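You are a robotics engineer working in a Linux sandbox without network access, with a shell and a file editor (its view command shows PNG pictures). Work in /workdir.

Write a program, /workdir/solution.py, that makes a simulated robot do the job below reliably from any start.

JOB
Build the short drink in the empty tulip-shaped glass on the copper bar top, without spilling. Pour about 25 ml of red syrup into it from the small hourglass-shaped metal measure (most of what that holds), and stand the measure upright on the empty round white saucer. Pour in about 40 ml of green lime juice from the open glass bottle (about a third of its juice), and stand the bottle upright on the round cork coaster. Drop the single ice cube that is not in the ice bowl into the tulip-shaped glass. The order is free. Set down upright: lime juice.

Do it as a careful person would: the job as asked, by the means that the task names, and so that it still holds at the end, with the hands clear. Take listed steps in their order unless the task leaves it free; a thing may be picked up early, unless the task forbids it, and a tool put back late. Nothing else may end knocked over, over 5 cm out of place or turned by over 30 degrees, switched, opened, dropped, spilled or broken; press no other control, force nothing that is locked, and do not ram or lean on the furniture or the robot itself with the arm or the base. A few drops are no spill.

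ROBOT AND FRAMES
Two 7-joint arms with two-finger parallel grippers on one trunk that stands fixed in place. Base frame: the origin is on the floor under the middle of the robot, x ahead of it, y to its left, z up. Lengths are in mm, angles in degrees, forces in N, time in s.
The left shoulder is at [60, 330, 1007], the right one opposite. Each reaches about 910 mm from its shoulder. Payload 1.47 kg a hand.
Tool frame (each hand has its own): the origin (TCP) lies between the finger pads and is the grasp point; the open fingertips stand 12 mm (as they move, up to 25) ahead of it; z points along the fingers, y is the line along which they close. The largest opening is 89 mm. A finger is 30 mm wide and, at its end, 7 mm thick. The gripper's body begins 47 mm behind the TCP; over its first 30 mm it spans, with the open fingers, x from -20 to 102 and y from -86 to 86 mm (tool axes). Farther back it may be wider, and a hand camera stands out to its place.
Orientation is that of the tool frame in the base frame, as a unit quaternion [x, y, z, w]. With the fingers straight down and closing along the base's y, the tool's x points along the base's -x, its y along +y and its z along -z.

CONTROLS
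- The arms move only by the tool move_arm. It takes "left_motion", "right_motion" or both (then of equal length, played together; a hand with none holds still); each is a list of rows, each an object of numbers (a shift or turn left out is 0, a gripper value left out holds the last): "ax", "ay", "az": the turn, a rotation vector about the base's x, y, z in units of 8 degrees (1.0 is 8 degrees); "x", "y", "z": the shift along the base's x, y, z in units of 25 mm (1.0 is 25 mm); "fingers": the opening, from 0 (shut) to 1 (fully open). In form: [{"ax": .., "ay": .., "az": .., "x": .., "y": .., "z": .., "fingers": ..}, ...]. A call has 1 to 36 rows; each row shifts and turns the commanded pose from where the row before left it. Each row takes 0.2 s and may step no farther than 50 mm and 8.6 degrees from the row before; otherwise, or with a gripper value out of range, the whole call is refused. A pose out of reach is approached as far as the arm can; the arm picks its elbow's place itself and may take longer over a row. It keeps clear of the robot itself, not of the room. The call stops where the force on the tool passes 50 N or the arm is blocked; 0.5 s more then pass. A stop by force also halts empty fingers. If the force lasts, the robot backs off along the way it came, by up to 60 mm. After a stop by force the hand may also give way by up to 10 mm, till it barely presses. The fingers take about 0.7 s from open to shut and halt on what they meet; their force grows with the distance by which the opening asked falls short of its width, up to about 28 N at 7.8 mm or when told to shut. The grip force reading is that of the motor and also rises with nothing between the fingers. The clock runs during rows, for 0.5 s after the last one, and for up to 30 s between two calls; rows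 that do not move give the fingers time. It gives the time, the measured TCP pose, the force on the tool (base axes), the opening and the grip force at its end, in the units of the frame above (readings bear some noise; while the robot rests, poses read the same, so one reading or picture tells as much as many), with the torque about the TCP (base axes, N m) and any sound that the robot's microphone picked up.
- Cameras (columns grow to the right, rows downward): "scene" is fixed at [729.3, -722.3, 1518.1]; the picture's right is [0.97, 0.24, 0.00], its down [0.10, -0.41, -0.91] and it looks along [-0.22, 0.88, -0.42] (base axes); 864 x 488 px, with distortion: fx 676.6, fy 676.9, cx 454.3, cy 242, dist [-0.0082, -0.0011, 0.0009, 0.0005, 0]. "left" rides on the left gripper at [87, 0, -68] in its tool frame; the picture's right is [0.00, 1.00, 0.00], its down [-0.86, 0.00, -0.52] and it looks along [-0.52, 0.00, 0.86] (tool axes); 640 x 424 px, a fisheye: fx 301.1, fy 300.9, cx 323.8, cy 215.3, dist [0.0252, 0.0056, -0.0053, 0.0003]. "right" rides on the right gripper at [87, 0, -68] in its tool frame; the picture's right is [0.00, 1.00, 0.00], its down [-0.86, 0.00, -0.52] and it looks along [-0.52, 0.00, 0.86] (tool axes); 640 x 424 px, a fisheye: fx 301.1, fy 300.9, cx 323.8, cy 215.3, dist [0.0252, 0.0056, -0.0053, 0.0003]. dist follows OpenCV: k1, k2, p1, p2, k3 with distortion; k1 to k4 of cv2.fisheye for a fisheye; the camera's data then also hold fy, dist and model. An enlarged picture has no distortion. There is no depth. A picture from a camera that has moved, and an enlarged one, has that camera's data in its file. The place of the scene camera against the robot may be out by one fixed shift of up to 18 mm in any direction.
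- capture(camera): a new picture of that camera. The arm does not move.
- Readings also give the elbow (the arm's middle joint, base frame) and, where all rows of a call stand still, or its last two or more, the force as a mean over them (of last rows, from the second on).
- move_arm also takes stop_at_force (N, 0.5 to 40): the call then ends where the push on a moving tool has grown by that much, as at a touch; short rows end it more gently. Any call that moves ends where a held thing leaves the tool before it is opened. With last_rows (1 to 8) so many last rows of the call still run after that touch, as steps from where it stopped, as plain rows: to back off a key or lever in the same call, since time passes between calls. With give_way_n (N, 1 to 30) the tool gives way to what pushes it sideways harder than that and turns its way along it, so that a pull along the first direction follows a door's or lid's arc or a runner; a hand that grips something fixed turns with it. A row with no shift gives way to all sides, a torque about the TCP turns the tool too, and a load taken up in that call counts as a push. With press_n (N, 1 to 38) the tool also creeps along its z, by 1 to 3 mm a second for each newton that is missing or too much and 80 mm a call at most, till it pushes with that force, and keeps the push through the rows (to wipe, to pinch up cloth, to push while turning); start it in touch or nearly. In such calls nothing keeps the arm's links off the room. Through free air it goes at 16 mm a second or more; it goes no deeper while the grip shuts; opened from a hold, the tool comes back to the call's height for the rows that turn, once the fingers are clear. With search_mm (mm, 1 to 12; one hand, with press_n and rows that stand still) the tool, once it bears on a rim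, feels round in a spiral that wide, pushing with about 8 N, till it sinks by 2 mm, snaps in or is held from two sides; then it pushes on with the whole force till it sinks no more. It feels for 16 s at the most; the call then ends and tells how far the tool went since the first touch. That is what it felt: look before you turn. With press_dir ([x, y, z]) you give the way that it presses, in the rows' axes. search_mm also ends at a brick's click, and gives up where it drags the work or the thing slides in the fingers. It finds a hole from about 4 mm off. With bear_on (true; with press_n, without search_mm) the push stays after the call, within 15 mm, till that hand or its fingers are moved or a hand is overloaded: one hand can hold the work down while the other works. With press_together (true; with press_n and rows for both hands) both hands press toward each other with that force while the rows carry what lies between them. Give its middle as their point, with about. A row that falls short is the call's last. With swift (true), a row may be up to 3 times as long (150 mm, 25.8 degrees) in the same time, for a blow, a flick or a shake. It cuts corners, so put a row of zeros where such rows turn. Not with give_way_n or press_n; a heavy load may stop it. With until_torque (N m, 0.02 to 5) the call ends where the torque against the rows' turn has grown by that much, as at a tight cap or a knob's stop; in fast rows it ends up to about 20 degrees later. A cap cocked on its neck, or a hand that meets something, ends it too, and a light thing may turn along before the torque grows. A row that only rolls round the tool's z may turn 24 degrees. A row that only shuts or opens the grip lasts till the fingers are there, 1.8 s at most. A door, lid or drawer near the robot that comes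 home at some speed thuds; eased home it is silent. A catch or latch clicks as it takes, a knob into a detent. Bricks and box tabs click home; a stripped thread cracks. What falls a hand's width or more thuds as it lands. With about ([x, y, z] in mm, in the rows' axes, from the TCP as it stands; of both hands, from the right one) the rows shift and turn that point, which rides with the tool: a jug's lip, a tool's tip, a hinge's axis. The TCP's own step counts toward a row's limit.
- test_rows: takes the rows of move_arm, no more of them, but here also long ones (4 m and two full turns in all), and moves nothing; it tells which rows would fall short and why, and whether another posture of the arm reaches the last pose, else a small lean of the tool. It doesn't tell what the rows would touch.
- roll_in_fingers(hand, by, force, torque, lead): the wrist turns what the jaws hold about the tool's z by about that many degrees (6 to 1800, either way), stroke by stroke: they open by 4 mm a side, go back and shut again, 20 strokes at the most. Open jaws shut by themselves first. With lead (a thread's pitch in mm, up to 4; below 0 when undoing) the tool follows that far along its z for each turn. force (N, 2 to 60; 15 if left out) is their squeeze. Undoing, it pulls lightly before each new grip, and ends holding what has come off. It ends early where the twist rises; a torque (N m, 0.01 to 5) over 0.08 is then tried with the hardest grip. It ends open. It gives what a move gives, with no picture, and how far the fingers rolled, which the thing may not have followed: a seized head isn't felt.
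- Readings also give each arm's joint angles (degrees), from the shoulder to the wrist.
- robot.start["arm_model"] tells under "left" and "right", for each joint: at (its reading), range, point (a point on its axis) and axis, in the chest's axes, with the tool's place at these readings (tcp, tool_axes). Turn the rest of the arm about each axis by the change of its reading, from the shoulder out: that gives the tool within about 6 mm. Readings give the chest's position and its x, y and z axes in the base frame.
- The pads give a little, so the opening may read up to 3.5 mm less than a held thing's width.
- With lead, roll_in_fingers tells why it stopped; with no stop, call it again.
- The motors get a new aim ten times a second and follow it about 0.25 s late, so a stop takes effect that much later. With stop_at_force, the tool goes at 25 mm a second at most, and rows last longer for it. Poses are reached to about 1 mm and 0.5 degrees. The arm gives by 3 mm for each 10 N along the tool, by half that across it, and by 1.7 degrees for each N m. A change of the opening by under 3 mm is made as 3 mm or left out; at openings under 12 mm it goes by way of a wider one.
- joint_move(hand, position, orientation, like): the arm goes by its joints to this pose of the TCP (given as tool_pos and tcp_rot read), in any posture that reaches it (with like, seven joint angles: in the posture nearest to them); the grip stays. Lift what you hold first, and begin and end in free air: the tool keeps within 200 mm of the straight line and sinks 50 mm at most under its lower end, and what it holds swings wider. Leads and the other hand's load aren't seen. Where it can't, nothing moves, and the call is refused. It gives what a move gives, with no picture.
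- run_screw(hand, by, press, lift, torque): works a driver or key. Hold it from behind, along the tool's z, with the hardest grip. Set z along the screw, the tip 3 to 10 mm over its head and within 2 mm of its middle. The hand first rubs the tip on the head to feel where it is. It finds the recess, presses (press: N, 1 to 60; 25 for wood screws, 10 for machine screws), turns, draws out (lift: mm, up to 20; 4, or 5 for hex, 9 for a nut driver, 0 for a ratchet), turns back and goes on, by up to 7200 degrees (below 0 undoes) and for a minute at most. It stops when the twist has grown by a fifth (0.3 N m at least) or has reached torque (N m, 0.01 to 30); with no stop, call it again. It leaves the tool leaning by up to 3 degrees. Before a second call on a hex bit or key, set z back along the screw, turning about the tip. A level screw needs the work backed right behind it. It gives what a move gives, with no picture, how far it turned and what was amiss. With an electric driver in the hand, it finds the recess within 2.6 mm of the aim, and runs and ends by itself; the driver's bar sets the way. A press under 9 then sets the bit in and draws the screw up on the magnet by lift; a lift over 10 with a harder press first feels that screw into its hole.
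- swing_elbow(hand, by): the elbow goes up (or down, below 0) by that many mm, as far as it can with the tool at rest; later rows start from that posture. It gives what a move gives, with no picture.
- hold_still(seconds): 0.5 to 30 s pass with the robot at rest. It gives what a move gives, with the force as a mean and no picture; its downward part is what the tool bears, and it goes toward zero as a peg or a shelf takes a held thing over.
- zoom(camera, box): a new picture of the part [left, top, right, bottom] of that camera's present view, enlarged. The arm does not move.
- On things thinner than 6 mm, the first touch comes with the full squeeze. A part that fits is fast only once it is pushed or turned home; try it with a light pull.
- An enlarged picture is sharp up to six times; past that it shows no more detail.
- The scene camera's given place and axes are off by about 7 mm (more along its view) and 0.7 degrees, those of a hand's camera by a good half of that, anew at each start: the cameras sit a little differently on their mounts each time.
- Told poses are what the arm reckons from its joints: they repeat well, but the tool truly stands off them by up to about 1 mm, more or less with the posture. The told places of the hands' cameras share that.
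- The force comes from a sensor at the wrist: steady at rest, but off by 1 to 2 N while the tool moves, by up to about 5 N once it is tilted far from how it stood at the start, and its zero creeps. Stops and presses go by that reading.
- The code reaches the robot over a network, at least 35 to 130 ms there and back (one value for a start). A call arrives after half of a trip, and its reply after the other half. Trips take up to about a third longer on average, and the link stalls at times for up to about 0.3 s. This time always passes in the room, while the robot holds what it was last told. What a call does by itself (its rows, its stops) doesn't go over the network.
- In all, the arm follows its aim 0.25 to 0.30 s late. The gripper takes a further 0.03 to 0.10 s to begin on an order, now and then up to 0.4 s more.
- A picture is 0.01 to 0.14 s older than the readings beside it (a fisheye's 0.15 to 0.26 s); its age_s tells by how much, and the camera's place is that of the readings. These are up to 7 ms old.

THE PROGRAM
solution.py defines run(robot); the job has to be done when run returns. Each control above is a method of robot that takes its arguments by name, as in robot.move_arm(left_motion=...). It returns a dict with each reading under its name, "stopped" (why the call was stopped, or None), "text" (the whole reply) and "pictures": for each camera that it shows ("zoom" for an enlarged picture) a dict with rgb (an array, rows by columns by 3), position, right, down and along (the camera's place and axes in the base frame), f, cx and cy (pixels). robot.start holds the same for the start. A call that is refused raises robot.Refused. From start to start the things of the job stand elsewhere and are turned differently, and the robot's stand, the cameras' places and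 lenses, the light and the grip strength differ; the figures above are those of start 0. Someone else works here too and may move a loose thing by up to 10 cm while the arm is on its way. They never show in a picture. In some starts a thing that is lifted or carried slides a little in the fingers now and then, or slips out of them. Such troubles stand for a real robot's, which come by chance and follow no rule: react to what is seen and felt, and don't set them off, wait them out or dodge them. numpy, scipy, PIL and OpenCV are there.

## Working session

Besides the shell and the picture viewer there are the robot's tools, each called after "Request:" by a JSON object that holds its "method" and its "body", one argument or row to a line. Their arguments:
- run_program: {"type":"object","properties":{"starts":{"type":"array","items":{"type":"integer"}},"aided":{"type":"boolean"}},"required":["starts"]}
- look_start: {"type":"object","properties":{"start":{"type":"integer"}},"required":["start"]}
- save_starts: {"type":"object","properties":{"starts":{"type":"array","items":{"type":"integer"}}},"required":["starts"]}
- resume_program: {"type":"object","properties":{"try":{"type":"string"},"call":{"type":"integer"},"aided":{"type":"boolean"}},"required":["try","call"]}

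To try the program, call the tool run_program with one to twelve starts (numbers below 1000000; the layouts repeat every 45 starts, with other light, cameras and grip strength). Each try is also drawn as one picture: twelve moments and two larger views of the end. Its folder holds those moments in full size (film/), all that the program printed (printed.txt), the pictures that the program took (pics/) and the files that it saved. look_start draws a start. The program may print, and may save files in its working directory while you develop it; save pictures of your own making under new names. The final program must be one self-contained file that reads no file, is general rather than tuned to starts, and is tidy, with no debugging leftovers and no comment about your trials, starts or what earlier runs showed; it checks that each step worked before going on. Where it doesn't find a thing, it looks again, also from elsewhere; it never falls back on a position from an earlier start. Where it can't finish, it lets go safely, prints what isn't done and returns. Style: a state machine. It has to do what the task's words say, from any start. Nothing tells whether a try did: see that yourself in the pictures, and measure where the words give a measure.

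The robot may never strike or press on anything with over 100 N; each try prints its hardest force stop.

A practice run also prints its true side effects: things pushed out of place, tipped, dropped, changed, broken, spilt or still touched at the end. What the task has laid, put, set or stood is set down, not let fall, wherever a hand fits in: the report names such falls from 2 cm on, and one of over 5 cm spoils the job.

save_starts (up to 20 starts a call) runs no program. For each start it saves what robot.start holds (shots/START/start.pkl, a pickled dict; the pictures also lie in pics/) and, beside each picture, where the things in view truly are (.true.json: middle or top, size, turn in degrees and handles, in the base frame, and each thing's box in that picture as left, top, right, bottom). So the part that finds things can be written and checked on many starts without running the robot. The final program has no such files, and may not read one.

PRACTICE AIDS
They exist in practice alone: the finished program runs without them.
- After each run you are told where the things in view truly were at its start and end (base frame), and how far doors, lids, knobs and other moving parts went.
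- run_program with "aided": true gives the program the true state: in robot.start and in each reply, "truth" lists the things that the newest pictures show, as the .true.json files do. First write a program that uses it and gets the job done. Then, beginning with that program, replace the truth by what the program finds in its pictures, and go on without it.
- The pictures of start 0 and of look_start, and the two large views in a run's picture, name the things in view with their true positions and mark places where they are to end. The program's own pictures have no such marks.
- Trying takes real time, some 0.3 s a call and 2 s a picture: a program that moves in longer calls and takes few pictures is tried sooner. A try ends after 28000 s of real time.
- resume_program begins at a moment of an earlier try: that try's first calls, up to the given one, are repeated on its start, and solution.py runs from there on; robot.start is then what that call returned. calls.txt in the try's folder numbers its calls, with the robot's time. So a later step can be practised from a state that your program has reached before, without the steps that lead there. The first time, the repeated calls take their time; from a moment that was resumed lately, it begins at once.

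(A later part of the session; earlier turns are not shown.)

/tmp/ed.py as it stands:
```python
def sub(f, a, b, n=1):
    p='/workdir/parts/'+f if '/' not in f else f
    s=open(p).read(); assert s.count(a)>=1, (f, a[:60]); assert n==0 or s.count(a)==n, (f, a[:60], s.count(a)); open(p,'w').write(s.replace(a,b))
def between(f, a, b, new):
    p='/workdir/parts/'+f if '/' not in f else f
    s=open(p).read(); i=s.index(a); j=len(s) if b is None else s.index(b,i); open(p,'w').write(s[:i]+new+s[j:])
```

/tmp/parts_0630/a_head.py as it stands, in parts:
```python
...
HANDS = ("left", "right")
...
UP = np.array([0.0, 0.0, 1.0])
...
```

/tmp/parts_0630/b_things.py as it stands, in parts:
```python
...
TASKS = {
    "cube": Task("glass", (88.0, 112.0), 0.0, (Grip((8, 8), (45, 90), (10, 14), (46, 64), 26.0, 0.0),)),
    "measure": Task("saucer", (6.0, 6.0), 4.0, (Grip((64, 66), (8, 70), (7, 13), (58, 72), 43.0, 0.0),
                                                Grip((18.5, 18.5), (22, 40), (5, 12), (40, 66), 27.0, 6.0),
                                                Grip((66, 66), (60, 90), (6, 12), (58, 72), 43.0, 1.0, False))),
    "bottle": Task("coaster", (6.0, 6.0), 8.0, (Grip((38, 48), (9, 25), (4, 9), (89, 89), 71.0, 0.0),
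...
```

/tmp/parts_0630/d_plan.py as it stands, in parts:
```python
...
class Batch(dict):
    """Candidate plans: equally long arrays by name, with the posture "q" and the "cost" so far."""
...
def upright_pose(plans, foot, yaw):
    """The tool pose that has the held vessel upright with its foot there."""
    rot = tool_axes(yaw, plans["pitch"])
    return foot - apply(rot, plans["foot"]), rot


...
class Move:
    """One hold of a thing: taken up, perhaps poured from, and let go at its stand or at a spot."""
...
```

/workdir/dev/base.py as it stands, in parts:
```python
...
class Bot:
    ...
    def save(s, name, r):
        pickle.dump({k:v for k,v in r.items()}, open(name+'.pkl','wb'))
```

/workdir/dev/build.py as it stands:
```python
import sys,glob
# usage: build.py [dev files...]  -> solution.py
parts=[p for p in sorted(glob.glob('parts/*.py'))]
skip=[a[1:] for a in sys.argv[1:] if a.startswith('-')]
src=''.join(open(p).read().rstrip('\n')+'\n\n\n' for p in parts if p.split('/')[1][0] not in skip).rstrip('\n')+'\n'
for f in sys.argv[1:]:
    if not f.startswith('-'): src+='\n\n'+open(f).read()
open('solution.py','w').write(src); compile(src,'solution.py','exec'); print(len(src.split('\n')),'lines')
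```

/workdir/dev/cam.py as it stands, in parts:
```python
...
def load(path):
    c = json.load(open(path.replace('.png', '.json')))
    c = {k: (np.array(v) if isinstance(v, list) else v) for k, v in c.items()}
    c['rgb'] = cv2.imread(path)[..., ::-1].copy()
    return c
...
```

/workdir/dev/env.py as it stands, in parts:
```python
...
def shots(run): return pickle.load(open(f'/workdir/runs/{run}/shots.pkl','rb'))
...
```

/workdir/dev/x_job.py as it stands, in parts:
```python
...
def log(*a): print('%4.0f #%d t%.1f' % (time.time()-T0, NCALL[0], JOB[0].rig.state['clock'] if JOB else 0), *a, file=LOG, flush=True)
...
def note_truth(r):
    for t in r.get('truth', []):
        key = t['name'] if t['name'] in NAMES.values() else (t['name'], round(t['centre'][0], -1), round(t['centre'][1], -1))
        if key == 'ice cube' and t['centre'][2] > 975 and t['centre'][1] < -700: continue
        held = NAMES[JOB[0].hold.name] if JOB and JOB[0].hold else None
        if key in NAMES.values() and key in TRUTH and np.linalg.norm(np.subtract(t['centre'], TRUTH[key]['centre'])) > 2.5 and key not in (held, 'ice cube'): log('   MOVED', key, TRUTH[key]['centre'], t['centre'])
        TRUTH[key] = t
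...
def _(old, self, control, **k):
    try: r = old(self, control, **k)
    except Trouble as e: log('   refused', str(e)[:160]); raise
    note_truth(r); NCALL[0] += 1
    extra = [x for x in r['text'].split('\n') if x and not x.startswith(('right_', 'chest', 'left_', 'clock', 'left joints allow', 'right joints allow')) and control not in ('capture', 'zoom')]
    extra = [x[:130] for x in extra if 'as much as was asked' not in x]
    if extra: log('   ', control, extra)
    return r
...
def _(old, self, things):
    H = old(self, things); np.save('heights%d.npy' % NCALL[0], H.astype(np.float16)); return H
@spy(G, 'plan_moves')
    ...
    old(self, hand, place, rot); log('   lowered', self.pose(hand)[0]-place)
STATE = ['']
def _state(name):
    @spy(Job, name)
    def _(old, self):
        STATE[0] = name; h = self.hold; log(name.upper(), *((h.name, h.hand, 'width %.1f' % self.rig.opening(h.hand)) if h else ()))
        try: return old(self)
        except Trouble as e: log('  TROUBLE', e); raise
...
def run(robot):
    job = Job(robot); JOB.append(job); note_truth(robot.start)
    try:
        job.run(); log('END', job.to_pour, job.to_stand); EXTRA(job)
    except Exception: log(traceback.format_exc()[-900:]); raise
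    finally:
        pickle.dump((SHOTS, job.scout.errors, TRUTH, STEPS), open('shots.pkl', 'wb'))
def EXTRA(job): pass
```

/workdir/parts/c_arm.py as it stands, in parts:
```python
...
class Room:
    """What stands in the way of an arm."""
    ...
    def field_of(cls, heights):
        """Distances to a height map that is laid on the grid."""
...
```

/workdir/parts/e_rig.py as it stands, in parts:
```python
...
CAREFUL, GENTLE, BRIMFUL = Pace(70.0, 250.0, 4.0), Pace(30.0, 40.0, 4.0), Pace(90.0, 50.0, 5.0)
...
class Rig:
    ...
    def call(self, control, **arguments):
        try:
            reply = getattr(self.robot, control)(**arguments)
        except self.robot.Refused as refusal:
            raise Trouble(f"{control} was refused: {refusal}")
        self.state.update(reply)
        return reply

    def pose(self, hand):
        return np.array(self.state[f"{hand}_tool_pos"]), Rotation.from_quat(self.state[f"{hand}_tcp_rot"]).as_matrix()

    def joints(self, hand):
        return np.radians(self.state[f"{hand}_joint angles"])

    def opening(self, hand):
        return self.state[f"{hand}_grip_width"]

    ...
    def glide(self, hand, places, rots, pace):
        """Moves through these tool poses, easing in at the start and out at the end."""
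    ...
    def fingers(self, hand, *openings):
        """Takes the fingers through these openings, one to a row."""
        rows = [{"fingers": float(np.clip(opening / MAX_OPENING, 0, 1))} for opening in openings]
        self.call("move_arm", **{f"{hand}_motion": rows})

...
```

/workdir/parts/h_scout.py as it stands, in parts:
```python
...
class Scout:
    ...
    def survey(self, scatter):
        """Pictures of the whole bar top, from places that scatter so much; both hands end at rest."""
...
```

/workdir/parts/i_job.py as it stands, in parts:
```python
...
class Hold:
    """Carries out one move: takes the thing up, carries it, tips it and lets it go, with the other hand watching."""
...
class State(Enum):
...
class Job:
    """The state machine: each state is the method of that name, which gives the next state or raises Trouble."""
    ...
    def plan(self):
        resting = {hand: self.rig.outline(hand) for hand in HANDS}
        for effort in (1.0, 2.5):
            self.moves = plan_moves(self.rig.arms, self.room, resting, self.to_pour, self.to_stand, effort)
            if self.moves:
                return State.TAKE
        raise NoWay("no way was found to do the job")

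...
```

```bash
cd /workdir; python3 - <<'E'
exec(open('/tmp/ed.py').read())
sub('dev/x_job.py','''        STATE[0] = name; h = self.hold;''','''        snapshot(self, name); STATE[0] = name; h = self.hold;''')
sub('dev/x_job.py','''STATE = ['']
''','''STATE = ['']; HEIGHTS = [None]; SNAPS = {}; JOINTS = []
def plain(b): return None if b is None else {k: np.array(v) for k, v in b.items()}
def snapshot(job, state):
    h = job.hold
    SNAPS[NCALL[0]] = pickle.dumps(dict(state=state, heights=HEIGHTS[0], room=job.room and (job.room.things, job.room.cube_yaw), errors=job.scout.errors, rests=job.scout.rests,
        job={k: v for k, v in vars(job).items() if k not in ('rig', 'scout', 'room', 'moves', 'hold')},
        moves=[(m.name, m.pours, m.spot, m.hand, plain(m.plan)) for m in job.moves or []],
        hold=h and {k: plain(v) if k in ('plan', 'hint') else v for k, v in vars(h).items() if k not in ('rig', 'scout', 'room')}))
    pickle.dump(SNAPS, open('snaps.pkl', 'wb'))
''')
sub('dev/x_job.py','''H = old(self, things); np.save(''','''H = old(self, things); HEIGHTS[0] = H.astype(np.uint16); np.save(''')
sub('dev/x_job.py','''    note_truth(r); NCALL[0] += 1
''','''    note_truth(r); NCALL[0] += 1
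    JOINTS.append((NCALL[0], control, k, {h: (self.joints(h), *self.pose(h), self.opening(h), self.state[h+'_gripper_force']) for h in HANDS}))
''')
sub('dev/x_job.py','''TRUTH, STEPS), open('shots.pkl', 'wb'))''','''TRUTH, STEPS), open('shots.pkl', 'wb')); pickle.dump(JOINTS, open('joints.pkl', 'wb'))''')
sub('dev/x_job.py','''    job = Job(robot); JOB.append(job); note_truth(robot.start)
    try:
        job.run();''','''    job = MAKE(robot); JOB.append(job); note_truth(robot.start)
    try:
        job.run();''')
sub('dev/x_job.py','def EXTRA(job): pass\n','def EXTRA(job): pass\ndef MAKE(robot): return Job(robot)\n')
E
cat > dev/x_from.py <<'E'
def MAKE(robot):
    d = '/workdir/runs/' + FROM[0]; n = FROM[1]; start = int(FROM[0].split('start')[1]); NCALL[0] = n
    robot.start = {**pickle.load(open(f'/workdir/shots/{start}/start.pkl', 'rb')), **robot.hold_still(seconds=0.5), 'pictures': pickle.load(open(f'/workdir/shots/{start}/start.pkl', 'rb'))['pictures']}
    job = Job(robot)
    try: s = pickle.loads(pickle.load(open(d + '/snaps.pkl', 'rb'))[n])
    except FileNotFoundError:
        things, yaw, (_, to_pour, to_stand) = pickle.load(open(d + f'/plan{n}.pkl', 'rb'))
        s = dict(state='plan', heights=np.load(d + f'/heights{n}.npy'), room=(things, yaw), errors=pickle.load(open(d + '/shots.pkl', 'rb'))[1],
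                 rests={h: job.rig.joints(h) for h in HANDS}, job=dict(to_pour=to_pour, to_stand=to_stand), moves=[], hold=None)
    HEIGHTS[0] = s['heights']; vars(job).update(s['job']); job.scout.errors, job.scout.rests = s['errors'], s['rests']
    job.room = s['room'] and Room(Room.field_of(s['heights'].astype(np.float32)), *s['room'])
    job.moves = [Move(*m[:4], Batch(m[4])) for m in s['moves']]
    if s['hold']:
        job.hold = Hold.__new__(Hold); vars(job.hold).update({k: Batch(v) if k in ('plan', 'hint') and v else v for k, v in s['hold'].items()}, rig=job.rig, scout=job.scout, room=job.room)
    first = [State[s['state'].upper()]]; survey = job.survey
    job.survey = lambda: first.pop() if first else survey()
    return job
E
cat > dev/x_exp.py <<'E'
FROM = '036_start21', 107
TASKS['measure'] = replace(TASKS['measure'], grips=TASKS['measure'].grips[1:2])
def bring(self):
    hand=self.hold.hand
    for i in range(14):
        r=self.rig.call('move_arm',**{hand+'_motion':[{'z':0.2},{'z':0.2}]}); p=self.rig.pose(hand)[0]; t=TRUTH['spirit measure']
        log(p,'w',r[hand+'_grip_width'],'F',r[hand+'_gripper_force'],r[hand+'_wrist_force'],np.array(t['centre'])-p,'tilt',t['tilt'],t['foot_top_z'],r['stopped'])
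        if r['stopped']: break
    return State.DONE
Job.bring = bring
E
python3 dev/build.py dev/x_job.py dev/x_from.py dev/x_exp.py
```

```text
2019 lines
```

Request:
{"method": "resume_program", "body": {
  "try": "036_start21",
  "call": 107,
  "aided": true
}}

```text
start 21: the program crashed; ended at 130 s after 1 calls; force stops 0; side effects: none; picture: runs/039_start21/film.png
truly, at the start (base frame, mm): spirit measure middle [781.0, 357.0, 984.0], turned 59.0 degrees; tulip glass middle [556.0, 251.0, 995.0], turned 58.0 degrees; saucer middle [767.0, 502.0, 950.0], turned -167.0 degrees; lime juice bottle middle [567.0, 509.0, 1025.0], turned 56.0 degrees; coaster middle [889.0, 218.0, 943.0], turned -42.0 degrees; ice cube middle [436.0, 126.0, 952.0], turned -128.0 degrees; nozzle cap middle [525.0, -88.0, 1113.0], turned 90.0 degrees; mint sprig middle [438.0, 590.0, 1106.0], turned 64.0 degrees; juice cup middle [472.0, 18.0, 975.0], turned 90.0 degrees; hibiscus syrup bottle middle [525.0, -88.0, 1021.0], turned 90.0 degrees; cocktail strainer middle [418.0, -71.0, 947.0], turned 90.0 degrees; bottle cap middle [406.0, 716.0, 1106.0], turned 100.0 degrees; long mocktail middle [438.0, 590.0, 1018.0], turned 90.0 degrees; nozzle cap middle [489.0, 686.0, 1113.0], turned 90.0 degrees; shaker tin middle [515.0, -220.0, 1027.0], turned 90.0 degrees; tin lid middle [666.0, 44.0, 1085.0], turned 118.0 degrees
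truly, at the end (base frame, mm): spirit measure middle [781.0, 357.0, 984.0], turned 59.0 degrees; tulip glass middle [556.0, 251.0, 995.0], turned 58.0 degrees; saucer middle [767.0, 502.0, 950.0], turned -167.0 degrees; lime juice bottle middle [567.0, 509.0, 1025.0], turned 56.0 degrees; coaster middle [889.0, 218.0, 943.0], turned -42.0 degrees; ice cube middle [436.0, 126.0, 952.0], turned -128.0 degrees; nozzle cap middle [489.0, 686.0, 1113.0], turned 90.0 degrees; mint sprig middle [438.0, 590.0, 1106.0], turned 64.0 degrees; bottle cap middle [406.0, 716.0, 1106.0], turned 100.0 degrees; tin lid middle [627.0, 685.0, 1085.0], turned 59.0 degrees; steel straw middle [440.0, -588.0, 1043.0], turned -38.0 degrees; steel straw middle [415.0, -610.0, 1044.0], turned -144.0 degrees; steel straw middle [435.0, -580.0, 1043.0], turned 108.0 degrees; tea syrup bottle middle [489.0, 686.0, 1021.0], turned 90.0 degrees; ice cube middle [450.0, -746.0, 1007.0], turned 144.0 degrees; glass bottle middle [406.0, 716.0, 1025.0], turned 100.0 degrees
Traceback (most recent call last):
  File "solution.py", line 1982, in run
    job.run(); log('END', job.to_pour, job.to_stand); EXTRA(job)
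    ~~~~~~~^^
  File "solution.py", line 1692, in run
    state = getattr(self, state.name.lower())()
  File "solution.py", line 1891, in <lambda>
    new = lambda *a, **k: f(old, *a, **k)
                          ~^^^^^^^^^^^^^^
  File "solution.py", line 1974, in _
    snapshot(self, name); STATE[0] = name; h = self.hold; log(name.upper(), *((h.name, h.hand, 'width %.1f' % self.rig.opening(h.hand)) if h else ()))
    ~~~~~~~~^^^^^^^^^^^^
  File "solution.py", line 1966, in snapshot
    SNAPS[NCALL[0]] = pickle.dumps(dict(state=state, heights=HEIGHTS[0], room=job.room and (job.room.things, job.room.cube_yaw), errors=job.scout.errors, rests=job.scout.rests,
                      ~~~~~~~~~~~~^^^^^^^^^^^^^^^^^^^^^^^^^^^^^^^^^^^^^^^^^^^^^^^^^^^^^^^^^^^^^^^^^^^^^^^^^^^^^^^^^^^^^^^^^^^^^^^^^^^^^^^^^^^^^^^^^^^^^^^^^^^^^^^^^^^^^^^^^^^^^^
AttributeError: Can't get local object 'MAKE.<locals>.<lambda>'
```

```bash
cd /workdir; cat runs/039_start21/log.txt | cut -c1-200
```

```text
  98 #107 t129.9 sts,
                      ~~~~~~~~~~~~^^^^^^^^^^^^^^^^^^^^^^^^^^^^^^^^^^^^^^^^^^^^^^^^^^^^^^^^^^^^^^^^^^^^^^^^^^^^^^^^^^^^^^^^^^^^^^^^^^^^^^^^^^^^^^^^^^^^^^^^^^^^^^^^^^^^^^^^^^^^^^
        job={k: v for k, v in vars(job).items() if k not in ('rig', 'scout', 'room', 'moves', 'hold')},
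        ^^^^^^^^^^^^^^^^^^^^^^^^^^^^^^^^^^^^^^^^^^^^^^^^^^^^^^^^^^^^^^^^^^^^^^^^^^^^^^^^^^^^^^^^^^^^^^^
        moves=[(m.name, m.pours, m.spot, m.hand, plain(m.plan)) for m in job.moves or []],
        ^^^^^^^^^^^^^^^^^^^^^^^^^^^^^^^^^^^^^^^^^^^^^^^^^^^^^^^^^^^^^^^^^^^^^^^^^^^^^^^^^^
        hold=h and {k: plain(v) if k in ('plan', 'hint') else v for k, v in vars(h).items() if k not in ('rig', 'scout', 'room')}))
        ^^^^^^^^^^^^^^^^^^^^^^^^^^^^^^^^^^^^^^^^^^^^^^^^^^^^^^^^^^^^^^^^^^^^^^^^^^^^^^^^^^^^^^^^^^^^^^^^^^^^^^^^^^^^^^^^^^^^^^^^^^^
AttributeError: Can't get local object 'MAKE.<locals>.<lambda>'
```

```bash
cd /workdir; sed -i "s/('rig', 'scout', 'room', 'moves', 'hold')}/('rig', 'scout', 'room', 'moves', 'hold', 'survey')}/" dev/x_job.py; python3 dev/build.py dev/x_job.py dev/x_from.py dev/x_exp.py
```

```text
2019 lines
```

Request:
{"method": "resume_program", "body": {
  "try": "036_start21",
  "call": 107,
  "aided": true
}}

```text
start 21: the program ran to its end; ended at 175 s after 23 calls; force stops 0; side effects: jigger is still touched; picture: runs/040_start21/film.png
truly, at the start (base frame, mm): spirit measure middle [781.0, 357.0, 984.0], turned 59.0 degrees; tulip glass middle [556.0, 251.0, 995.0], turned 58.0 degrees; saucer middle [767.0, 502.0, 950.0], turned -167.0 degrees; lime juice bottle middle [567.0, 509.0, 1025.0], turned 56.0 degrees; coaster middle [889.0, 218.0, 943.0], turned -42.0 degrees; ice cube middle [436.0, 126.0, 952.0], turned -128.0 degrees; nozzle cap middle [525.0, -88.0, 1113.0], turned 90.0 degrees; mint sprig middle [438.0, 590.0, 1106.0], turned 64.0 degrees; juice cup middle [472.0, 18.0, 975.0], turned 90.0 degrees; hibiscus syrup bottle middle [525.0, -88.0, 1021.0], turned 90.0 degrees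; cocktail strainer middle [418.0, -71.0, 947.0], turned 90.0 degrees; bottle cap middle [406.0, 716.0, 1106.0], turned 100.0 degrees; long mocktail middle [438.0, 590.0, 1018.0], turned 90.0 degrees; nozzle cap middle [489.0, 686.0, 1113.0], turned 90.0 degrees; shaker tin middle [515.0, -220.0, 1027.0], turned 90.0 degrees; tin lid middle [666.0, 44.0, 1085.0], turned 118.0 degrees
truly, at the end (base frame, mm): spirit measure middle [783.0, 359.0, 1148.0], turned 52.0 degrees; tulip glass middle [556.0, 251.0, 995.0], turned 58.0 degrees; saucer middle [767.0, 502.0, 950.0], turned -167.0 degrees; lime juice bottle middle [567.0, 509.0, 1025.0], turned 56.0 degrees; coaster middle [889.0, 218.0, 943.0], turned -42.0 degrees; ice cube middle [436.0, 126.0, 952.0], turned -128.0 degrees; tin lid middle [666.0, 44.0, 1085.0], turned 118.0 degrees; steel straw middle [440.0, -588.0, 1043.0], turned -38.0 degrees; steel straw middle [415.0, -610.0, 1044.0], turned -144.0 degrees; steel straw middle [435.0, -580.0, 1043.0], turned 108.0 degrees; tea tin middle [666.0, 44.0, 1015.0], turned 118.0 degrees; bottle cap middle [850.0, 50.0, 946.0], turned 90.0 degrees; tin lid middle [627.0, 685.0, 1085.0], turned 59.0 degrees; ice cube middle [450.0, -746.0, 1007.0], turned 144.0 degrees; ice cube middle [539.0, -783.0, 1007.0], turned -18.0 degrees; straw pot middle [425.0, -595.0, 1002.0], turned 90.0 degrees
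```

```bash
cd /workdir; cat runs/040_start21/log.txt | cut -c1-200
```

```text
   3 #107 t129.9 PLAN
  17 #107 t129.9    plan mLP>S w27 p37 c11.5 | bLP>S w71 p13 c5.5 | cR>S w26 p47 c3.5
  17 #107 t129.9 TAKE
  30 #112 t152.2    confirm measure match 0.46 off [-0.3 -0.4] err [-1.4 -0.9]
  44 #116 t161.6 [ 774.1  350.6 1018.9] w 26.8 F 22.5 [-0.4, 0.5, -1.6] [ 8.9  9.4 -1.9] tilt 2 [973.0, 1062.0] None
  46 #117 t162.6 [ 774.1  351.1 1029.4] w 26.8 F 22.6 [-0.1, 0.5, -1.7] [ 8.9  8.9 -1.4] tilt 2 [983.0, 1072.0] None
  48 #118 t163.6 [ 774.2  350.9 1039.5] w 26.8 F 22.6 [-0.2, 0.0, -1.7] [ 8.8  9.1 -1.5] tilt 2 [993.0, 1082.0] None
  51 #119 t164.7 [ 774.6  350.8 1049. ] w 26.8 F 23.1 [-0.6, 0.4, -1.3] [ 8.4  9.2 -2. ] tilt 2 [1003.0, 1092.0] None
  53 #120 t165.7 [ 774.2  350.9 1059.4] w 26.8 F 23.2 [-0.5, 0.5, -1.4] [ 8.8  9.1 -1.4] tilt 2 [1013.0, 1102.0] None
  55 #121 t166.7 [ 774.1  351.  1069. ] w 26.8 F 22.7 [-0.4, 0.4, -1.3] [ 8.9  9.  -2. ] tilt 2 [1023.0, 1112.0] None
  58 #122 t167.8 [ 774.1  351.3 1079.2] w 26.8 F 22.7 [-0.6, 0.5, -1.5] [ 8.9  8.7 -2.2] tilt 2 [1033.0, 1122.0] None
  61 #123 t168.8 [ 773.9  351.  1089. ] w 26.8 F 22.9 [-0.5, 0.3, -1.4] [ 9.1  9.  -2. ] tilt 2 [1043.0, 1132.0] None
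  64 #124 t169.8 [ 774.7  350.7 1099.3] w 26.8 F 22.4 [-0.4, 0.1, -1.6] [ 8.3  8.3 -2.3] tilt 2 [1053.0, 1142.0] None
  67 #125 t170.9 [ 774.2  350.6 1109.5] w 26.8 F 22.5 [0.0, 0.5, -1.3] [ 8.8  9.4 -1.5] tilt 2 [1063.0, 1152.0] None
  69 #126 t171.9 [ 774.1  350.8 1120. ] w 26.8 F 22.4 [-0.3, 0.5, -1.6] [ 8.9  9.2 -2. ] tilt 2 [1074.0, 1163.0] None
  71 #127 t172.9 [ 774.3  351.1 1129.7] w 26.8 F 22.4 [-0.3, 0.1, -1.7] [ 8.7  8.9 -1.7] tilt 2 [1083.0, 1173.0] None
  74 #128 t174.0 [ 774.2  350.5 1138.9] w 26.8 F 22.1 [-0.4, 0.4, -1.6] [ 8.8  8.5 -1.9] tilt 2 [1093.0, 1182.0] None
  77 #129 t175.0 [ 774.2  350.4 1149.4] w 26.8 F 22.8 [-0.2, 0.3, -1.7] [ 8.8  8.6 -2.4] tilt 2 [1103.0, 1192.0] None
  77 #129 t175.0 END ['measure', 'bottle'] {'measure', 'bottle', 'cube'}
```

```bash
cd /workdir; sed -i "s/grips\[1:2\]/grips[0:1]/" dev/x_exp.py; python3 dev/build.py dev/x_job.py dev/x_from.py dev/x_exp.py
```

```text
2019 lines
```

Request:
{"method": "resume_program", "body": {
  "try": "036_start21",
  "call": 107,
  "aided": true
}}

```text
start 21: the program ran to its end; ended at 173 s after 22 calls; force stops 0; side effects: jigger is still touched; picture: runs/041_start21/film.png
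truly, at the start (base frame, mm): spirit measure middle [781.0, 357.0, 984.0], turned 59.0 degrees; tulip glass middle [556.0, 251.0, 995.0], turned 58.0 degrees; saucer middle [767.0, 502.0, 950.0], turned -167.0 degrees; lime juice bottle middle [567.0, 509.0, 1025.0], turned 56.0 degrees; coaster middle [889.0, 218.0, 943.0], turned -42.0 degrees; ice cube middle [436.0, 126.0, 952.0], turned -128.0 degrees; nozzle cap middle [525.0, -88.0, 1113.0], turned 90.0 degrees; mint sprig middle [438.0, 590.0, 1106.0], turned 64.0 degrees; juice cup middle [472.0, 18.0, 975.0], turned 90.0 degrees; hibiscus syrup bottle middle [525.0, -88.0, 1021.0], turned 90.0 degrees; cocktail strainer middle [418.0, -71.0, 947.0], turned 90.0 degrees; bottle cap middle [406.0, 716.0, 1106.0], turned 100.0 degrees; long mocktail middle [438.0, 590.0, 1018.0], turned 90.0 degrees; nozzle cap middle [489.0, 686.0, 1113.0], turned 90.0 degrees; shaker tin middle [515.0, -220.0, 1027.0], turned 90.0 degrees; tin lid middle [666.0, 44.0, 1085.0], turned 118.0 degrees
truly, at the end (base frame, mm): spirit measure middle [781.0, 358.0, 1149.0], turned 59.0 degrees; tulip glass middle [556.0, 251.0, 995.0], turned 58.0 degrees; saucer middle [767.0, 502.0, 950.0], turned -167.0 degrees; lime juice bottle middle [567.0, 509.0, 1025.0], turned 56.0 degrees; coaster middle [889.0, 218.0, 943.0], turned -42.0 degrees; ice cube middle [436.0, 126.0, 952.0], turned -128.0 degrees; steel straw middle [440.0, -588.0, 1043.0], turned -38.0 degrees; steel straw middle [415.0, -610.0, 1044.0], turned -144.0 degrees; steel straw middle [435.0, -580.0, 1043.0], turned 108.0 degrees; tin lid middle [666.0, 44.0, 1085.0], turned 118.0 degrees; ice cube middle [450.0, -746.0, 1007.0], turned 144.0 degrees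; tin lid middle [627.0, 685.0, 1085.0], turned 59.0 degrees; ice cube middle [539.0, -783.0, 1007.0], turned -18.0 degrees; tea tin middle [666.0, 44.0, 1015.0], turned 118.0 degrees; straw pot middle [425.0, -595.0, 1002.0], turned 90.0 degrees; ice cube middle [484.0, -726.0, 982.0], turned 106.0 degrees
```

```bash
cd /workdir; cat runs/041_start21/log.txt | cut -c1-200
```

```text
   3 #107 t129.9 PLAN
  16 #107 t129.9    plan mLP>S w43 p52 c4.1 | bLP>S w71 p16 c5.4 | cL>S w26 p47 c3.6
  16 #107 t129.9 TAKE
  27 #111 t150.1    confirm measure match 0.31 off [-0.5 -0.3] err [-1.6 -0.8]
  41 #115 t159.8 [ 775.3  354.5 1066.4] w 42.0 F 22.6 [-0.1, 0.5, -1.3] [  5.7   3.5 -47.4] tilt 0 [974.0, 1063.0] None
  43 #116 t160.8 [ 775.3  354.7 1076.8] w 42.0 F 22.5 [-0.1, 0.2, -1.3] [  5.7   3.3 -47.8] tilt 0 [985.0, 1073.0] None
  45 #117 t161.9 [ 775.4  354.5 1087. ] w 42.0 F 22.6 [-0.1, 0.6, -1.5] [  5.6   3.5 -48. ] tilt 0 [995.0, 1083.0] None
  47 #118 t162.9 [ 775.3  354.5 1096.6] w 42.0 F 22.5 [0.0, 0.5, -1.1] [  5.7   3.5 -47.6] tilt 0 [1005.0, 1093.0] None
  49 #119 t163.9 [ 775.2  353.9 1106.2] w 42.0 F 23.0 [-0.2, 0.4, -1.0] [  5.8   3.1 -47.2] tilt 0 [1014.0, 1103.0] None
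  51 #120 t165.0 [ 775.4  353.9 1116.7] w 42.0 F 23.1 [-0.1, 0.5, -1.4] [  5.6   4.1 -47.7] tilt 0 [1025.0, 1113.0] None
  55 #121 t166.0 [ 775.3  354.4 1126.3] w 42.0 F 22.6 [-0.5, 0.5, -1.5] [  5.7   3.6 -47.3] tilt 0 [1034.0, 1123.0] None
  57 #122 t167.0 [ 775.7  354.7 1136.3] w 42.0 F 23.0 [-0.1, 0.4, -1.3] [  6.3   3.3 -47.3] tilt 0 [1044.0, 1133.0] None
  59 #123 t168.1 [ 775.6  354.6 1146.8] w 42.0 F 22.6 [-0.1, 1.0, -1.4] [  6.4   3.4 -47.8] tilt 0 [1055.0, 1143.0] None
  62 #124 t169.1 [ 774.6  354.2 1156.8] w 42.0 F 22.7 [-0.1, 0.4, -1.1] [  6.4   3.8 -47.8] tilt 0 [1065.0, 1153.0] None
  65 #125 t170.2 [ 775.   354.4 1166.7] w 42.0 F 22.7 [-0.1, 0.4, -1.5] [  6.    3.6 -47.7] tilt 0 [1075.0, 1163.0] None
  67 #126 t171.2 [ 775.1  354.3 1176. ] w 42.0 F 22.7 [0.1, 0.3, -1.3] [  5.9   3.7 -48. ] tilt 0 [1084.0, 1172.0] None
  70 #127 t172.2 [ 775.2  354.7 1186.2] w 42.0 F 22.7 [-0.2, 0.5, -1.1] [  5.8   3.3 -48.2] tilt 0 [1094.0, 1183.0] None
  72 #128 t173.2 [ 775.3  354.3 1196.6] w 42.0 F 21.9 [0.0, 0.4, -1.2] [  5.7   3.7 -47.6] tilt 0 [1105.0, 1193.0] None
  72 #128 t173.2 END ['measure', 'bottle'] {'measure', 'cube', 'bottle'}
```

```bash
cd /workdir; cat > dev/x_exp.py <<'E'
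FROM = '036_start21', 107
TASKS['measure'] = replace(TASKS['measure'], grips=TASKS['measure'].grips[0:1])
def bring(self):
    hold=self.hold; hand=hold.hand; rig=self.rig
    def show(tag):
        p=rig.pose(hand)[0]; t=TRUTH['spirit measure']; return '%s w%.1f F%.0f %s t%d y%d'%(tag,rig.opening(hand),rig.state[hand+'_gripper_force'],np.array(t['centre'])-p,t['tilt'],t['yaw'])
    place,rot=upright_pose(hold.plan,hold.origin,hold.plan['grasp_yaw']); w=hold.plan['width'][0]
    try:
        for i in range(16):
            out=[show('a')]
            rig.glide(hand,place+120*UP,rot,BRIMFUL); out.append(show('b'))
            rig.glide(hand,place+1*UP,rot,BRIMFUL); out.append(show('c'))
            rig.fingers(hand,w+3,w+8,w+8); rig.fingers(hand,w+3,w,w-3,w-6,0,0)
            rig.glide(hand,place+25*UP,rot,BRIMFUL); log(*out)
    except Trouble as e: log(e,show('x'))
    return State.DONE
Job.bring = bring
E
python3 dev/build.py dev/x_job.py dev/x_from.py dev/x_exp.py
```

```text
2026 lines
```

Request:
{"method": "resume_program", "body": {
  "try": "036_start21",
  "call": 107,
  "aided": true
}}

```text
start 21: the program ran to its end; ended at 397 s after 88 calls; force stops 0; side effects: jigger is still touched; something was spilt; picture: runs/042_start21/film.png
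truly, at the start (base frame, mm): spirit measure middle [781.0, 357.0, 984.0], turned 59.0 degrees; tulip glass middle [556.0, 251.0, 995.0], turned 58.0 degrees; saucer middle [767.0, 502.0, 950.0], turned -167.0 degrees; lime juice bottle middle [567.0, 509.0, 1025.0], turned 56.0 degrees; coaster middle [889.0, 218.0, 943.0], turned -42.0 degrees; ice cube middle [436.0, 126.0, 952.0], turned -128.0 degrees; nozzle cap middle [525.0, -88.0, 1113.0], turned 90.0 degrees; mint sprig middle [438.0, 590.0, 1106.0], turned 64.0 degrees; juice cup middle [472.0, 18.0, 975.0], turned 90.0 degrees; hibiscus syrup bottle middle [525.0, -88.0, 1021.0], turned 90.0 degrees; cocktail strainer middle [418.0, -71.0, 947.0], turned 90.0 degrees; bottle cap middle [406.0, 716.0, 1106.0], turned 100.0 degrees; long mocktail middle [438.0, 590.0, 1018.0], turned 90.0 degrees; nozzle cap middle [489.0, 686.0, 1113.0], turned 90.0 degrees; shaker tin middle [515.0, -220.0, 1027.0], turned 90.0 degrees; tin lid middle [666.0, 44.0, 1085.0], turned 118.0 degrees
truly, at the end (base frame, mm): spirit measure middle [780.0, 357.0, 1007.0], turned 60.0 degrees; tulip glass middle [556.0, 251.0, 995.0], turned 58.0 degrees; saucer middle [767.0, 502.0, 950.0], turned -167.0 degrees; lime juice bottle middle [567.0, 509.0, 1025.0], turned 56.0 degrees; coaster middle [889.0, 218.0, 943.0], turned -42.0 degrees; ice cube middle [436.0, 126.0, 952.0], turned -128.0 degrees; tin lid middle [666.0, 44.0, 1085.0], turned 118.0 degrees; bottle cap middle [850.0, 50.0, 946.0], turned 90.0 degrees; tea tin middle [666.0, 44.0, 1015.0], turned 118.0 degrees; steel straw middle [440.0, -588.0, 1043.0], turned -38.0 degrees; steel straw middle [415.0, -610.0, 1044.0], turned -144.0 degrees; steel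 straw middle [435.0, -580.0, 1043.0], turned 108.0 degrees; tin lid middle [627.0, 685.0, 1085.0], turned 59.0 degrees; tea tin middle [627.0, 685.0, 1015.0], turned 59.0 degrees; ice cube middle [450.0, -746.0, 1007.0], turned 144.0 degrees; ice cube middle [539.0, -783.0, 1007.0], turned -18.0 degrees
```

```bash
cd /workdir; cat runs/042_start21/log.txt | cut -c1-200
```

```text
   3 #107 t129.9 PLAN
  16 #107 t129.9    plan mLP>S w43 p52 c4.1 | bLP>S w71 p16 c5.4 | cL>S w26 p47 c3.6
  16 #107 t129.9 TAKE
  27 #111 t149.9    confirm measure match 0.32 off [-0.7  0.2] err [-1.8 -0.3]
  62 #119 t173.5 a w42.0 F22 [  6.5   3.4 -47.2] t1 y59 b w42.0 F23 [  5.9   3.6 -47.6] t1 y59 c w42.0 F22 [  6.4   3.8 -47.6] t1 y59
  85 #124 t188.3 a w41.6 F22 [  6.5   3.9 -48.5] t1 y61 b w41.6 F23 [  6.4   3.9 -49.2] t1 y62 c w41.6 F23 [  6.9   4.  -49. ] t1 y61
 113 #129 t202.8 a w41.6 F23 [  7.1   3.4 -48.3] t0 y61 b w41.6 F23 [  6.3   3.9 -48.1] t0 y62 c w41.6 F22 [  6.9   3.9 -48.7] t0 y61
 136 #134 t217.4 a w41.6 F22 [  8.2   0.8 -50.4] t4 y62 b w41.6 F22 [  8.3   0.5 -50.8] t4 y62 c w41.6 F22 [  8.2   1.6 -50.8] t4 y62
 161 #139 t232.4 a w41.6 F22 [  6.4   3.4 -52.4] t1 y62 b w41.6 F22 [  6.2   3.9 -51.5] t1 y62 c w41.6 F22 [  7.3   3.4 -51.6] t0 y62
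 187 #144 t247.7 a w41.6 F22 [  6.2   3.8 -51.3] t1 y62 b w41.6 F22 [  6.7   4.2 -51.5] t0 y62 c w41.6 F22 [  7.1   3.9 -51.5] t0 y62
 214 #149 t262.8 a w41.6 F23 [  7.    4.  -51.1] t0 y63 b w41.6 F23 [  7.1   4.  -51.6] t1 y62 c w41.6 F23 [  7.3   4.  -51.1] t0 y62
 240 #154 t277.4 a w41.6 F23 [  7.    3.7 -48.6] t0 y62 b w41.6 F23 [  6.7   4.  -48.3] t0 y62 c w41.6 F23 [  7.5   3.7 -48.4] t0 y62
 261 #159 t291.9 a w41.6 F22 [  6.8   3.9 -48.5] t0 y63 b w41.6 F22 [  6.6   4.4 -48.1] t1 y62 c w41.6 F23 [  6.7   3.8 -48.6] t0 y62
 285 #164 t306.7 a w41.6 F22 [  6.6   4.2 -48.7] t0 y62 b w41.6 F22 [  7.3   3.7 -48.6] t0 y63 c w41.6 F22 [  6.2   3.8 -50.6] t2 y62
 309 #169 t322.3 a w41.6 F22 [  6.1   3.9 -49.7] t1 y62 b w41.6 F23 [  6.1   4.  -49.7] t0 y62 c w41.6 F23 [  5.6   3.8 -49.2] t0 y62
 334 #174 t337.0 a w41.6 F22 [  5.8   4.1 -48. ] t0 y62 b w41.6 F22 [  4.    6.1 -50.2] t4 y62 c w41.6 F23 [  4.7   6.9 -50.3] t4 y62
 359 #179 t352.2 a w41.6 F22 [  5.1   3.4 -48.4] t0 y63 b w41.6 F22 [  5.5   2.2 -49.5] t2 y62 c w41.6 F23 [  5.8   2.4 -49.2] t2 y62
 382 #184 t367.2 a w41.6 F22 [  5.8   3.  -48.5] t0 y61 b w41.6 F22 [  5.    2.7 -48.1] t0 y61 c w41.6 F22 [  4.8   3.1 -48.6] t0 y61
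 406 #189 t382.0 a w41.6 F22 [  5.    3.1 -49.5] t1 y61 b w41.6 F23 [  4.9   3.3 -48.6] t1 y61 c w41.6 F23 [  5.1   3.  -48.9] t0 y61
 430 #194 t397.0 a w41.6 F23 [  5.1   3.  -48.9] t0 y61 b w41.6 F23 [  5.6   4.1 -48.4] t0 y61 c w41.6 F22 [  5.    2.7 -49.7] t2 y61
 430 #194 t397.0 END ['measure', 'bottle'] {'measure', 'bottle', 'cube'}
```

```bash
cd /workdir; ls; ls parts dev; wc -l parts/*.py; ls runs | tail -20
```

```text
dev
parts
pics
runs
shots
solution.py
start0
view
dev:
base.py
build.py
cam.py
carve.py
carve2.py
crop.py
draw.py
env.py
hull.py
ikfit.py
kin.py
last.sh
lay.py
lay2.py
links.pkl
mont.py
nullfit.py
nullfit2.py
offplan.py
p.py
shots.py
static.py
x_common.py
x_e1.py
x_e2.py
x_e3.py
x_exp.py
x_from.py
x_job.py
x_null.py
x_pour.py
x_resume1.py
x_shoot.py

parts:
a_head.py
b_things.py
c_arm.py
d_plan.py
e_rig.py
f_view.py
g_survey.py
h_scout.py
i_job.py
   90 parts/a_head.py
  160 parts/b_things.py
  210 parts/c_arm.py
  356 parts/d_plan.py
  194 parts/e_rig.py
  227 parts/f_view.py
  147 parts/g_survey.py
   98 parts/h_scout.py
  377 parts/i_job.py
 1859 total
031_start14
031_start15
031_start16
031_start17
032_start14
033_start14
034_start13
034_start14
036_start18
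036_start19
036_start20
036_start21
036_start22
036_start23
037_start21
038_start21
039_start21
040_start21
041_start21
042_start21
```

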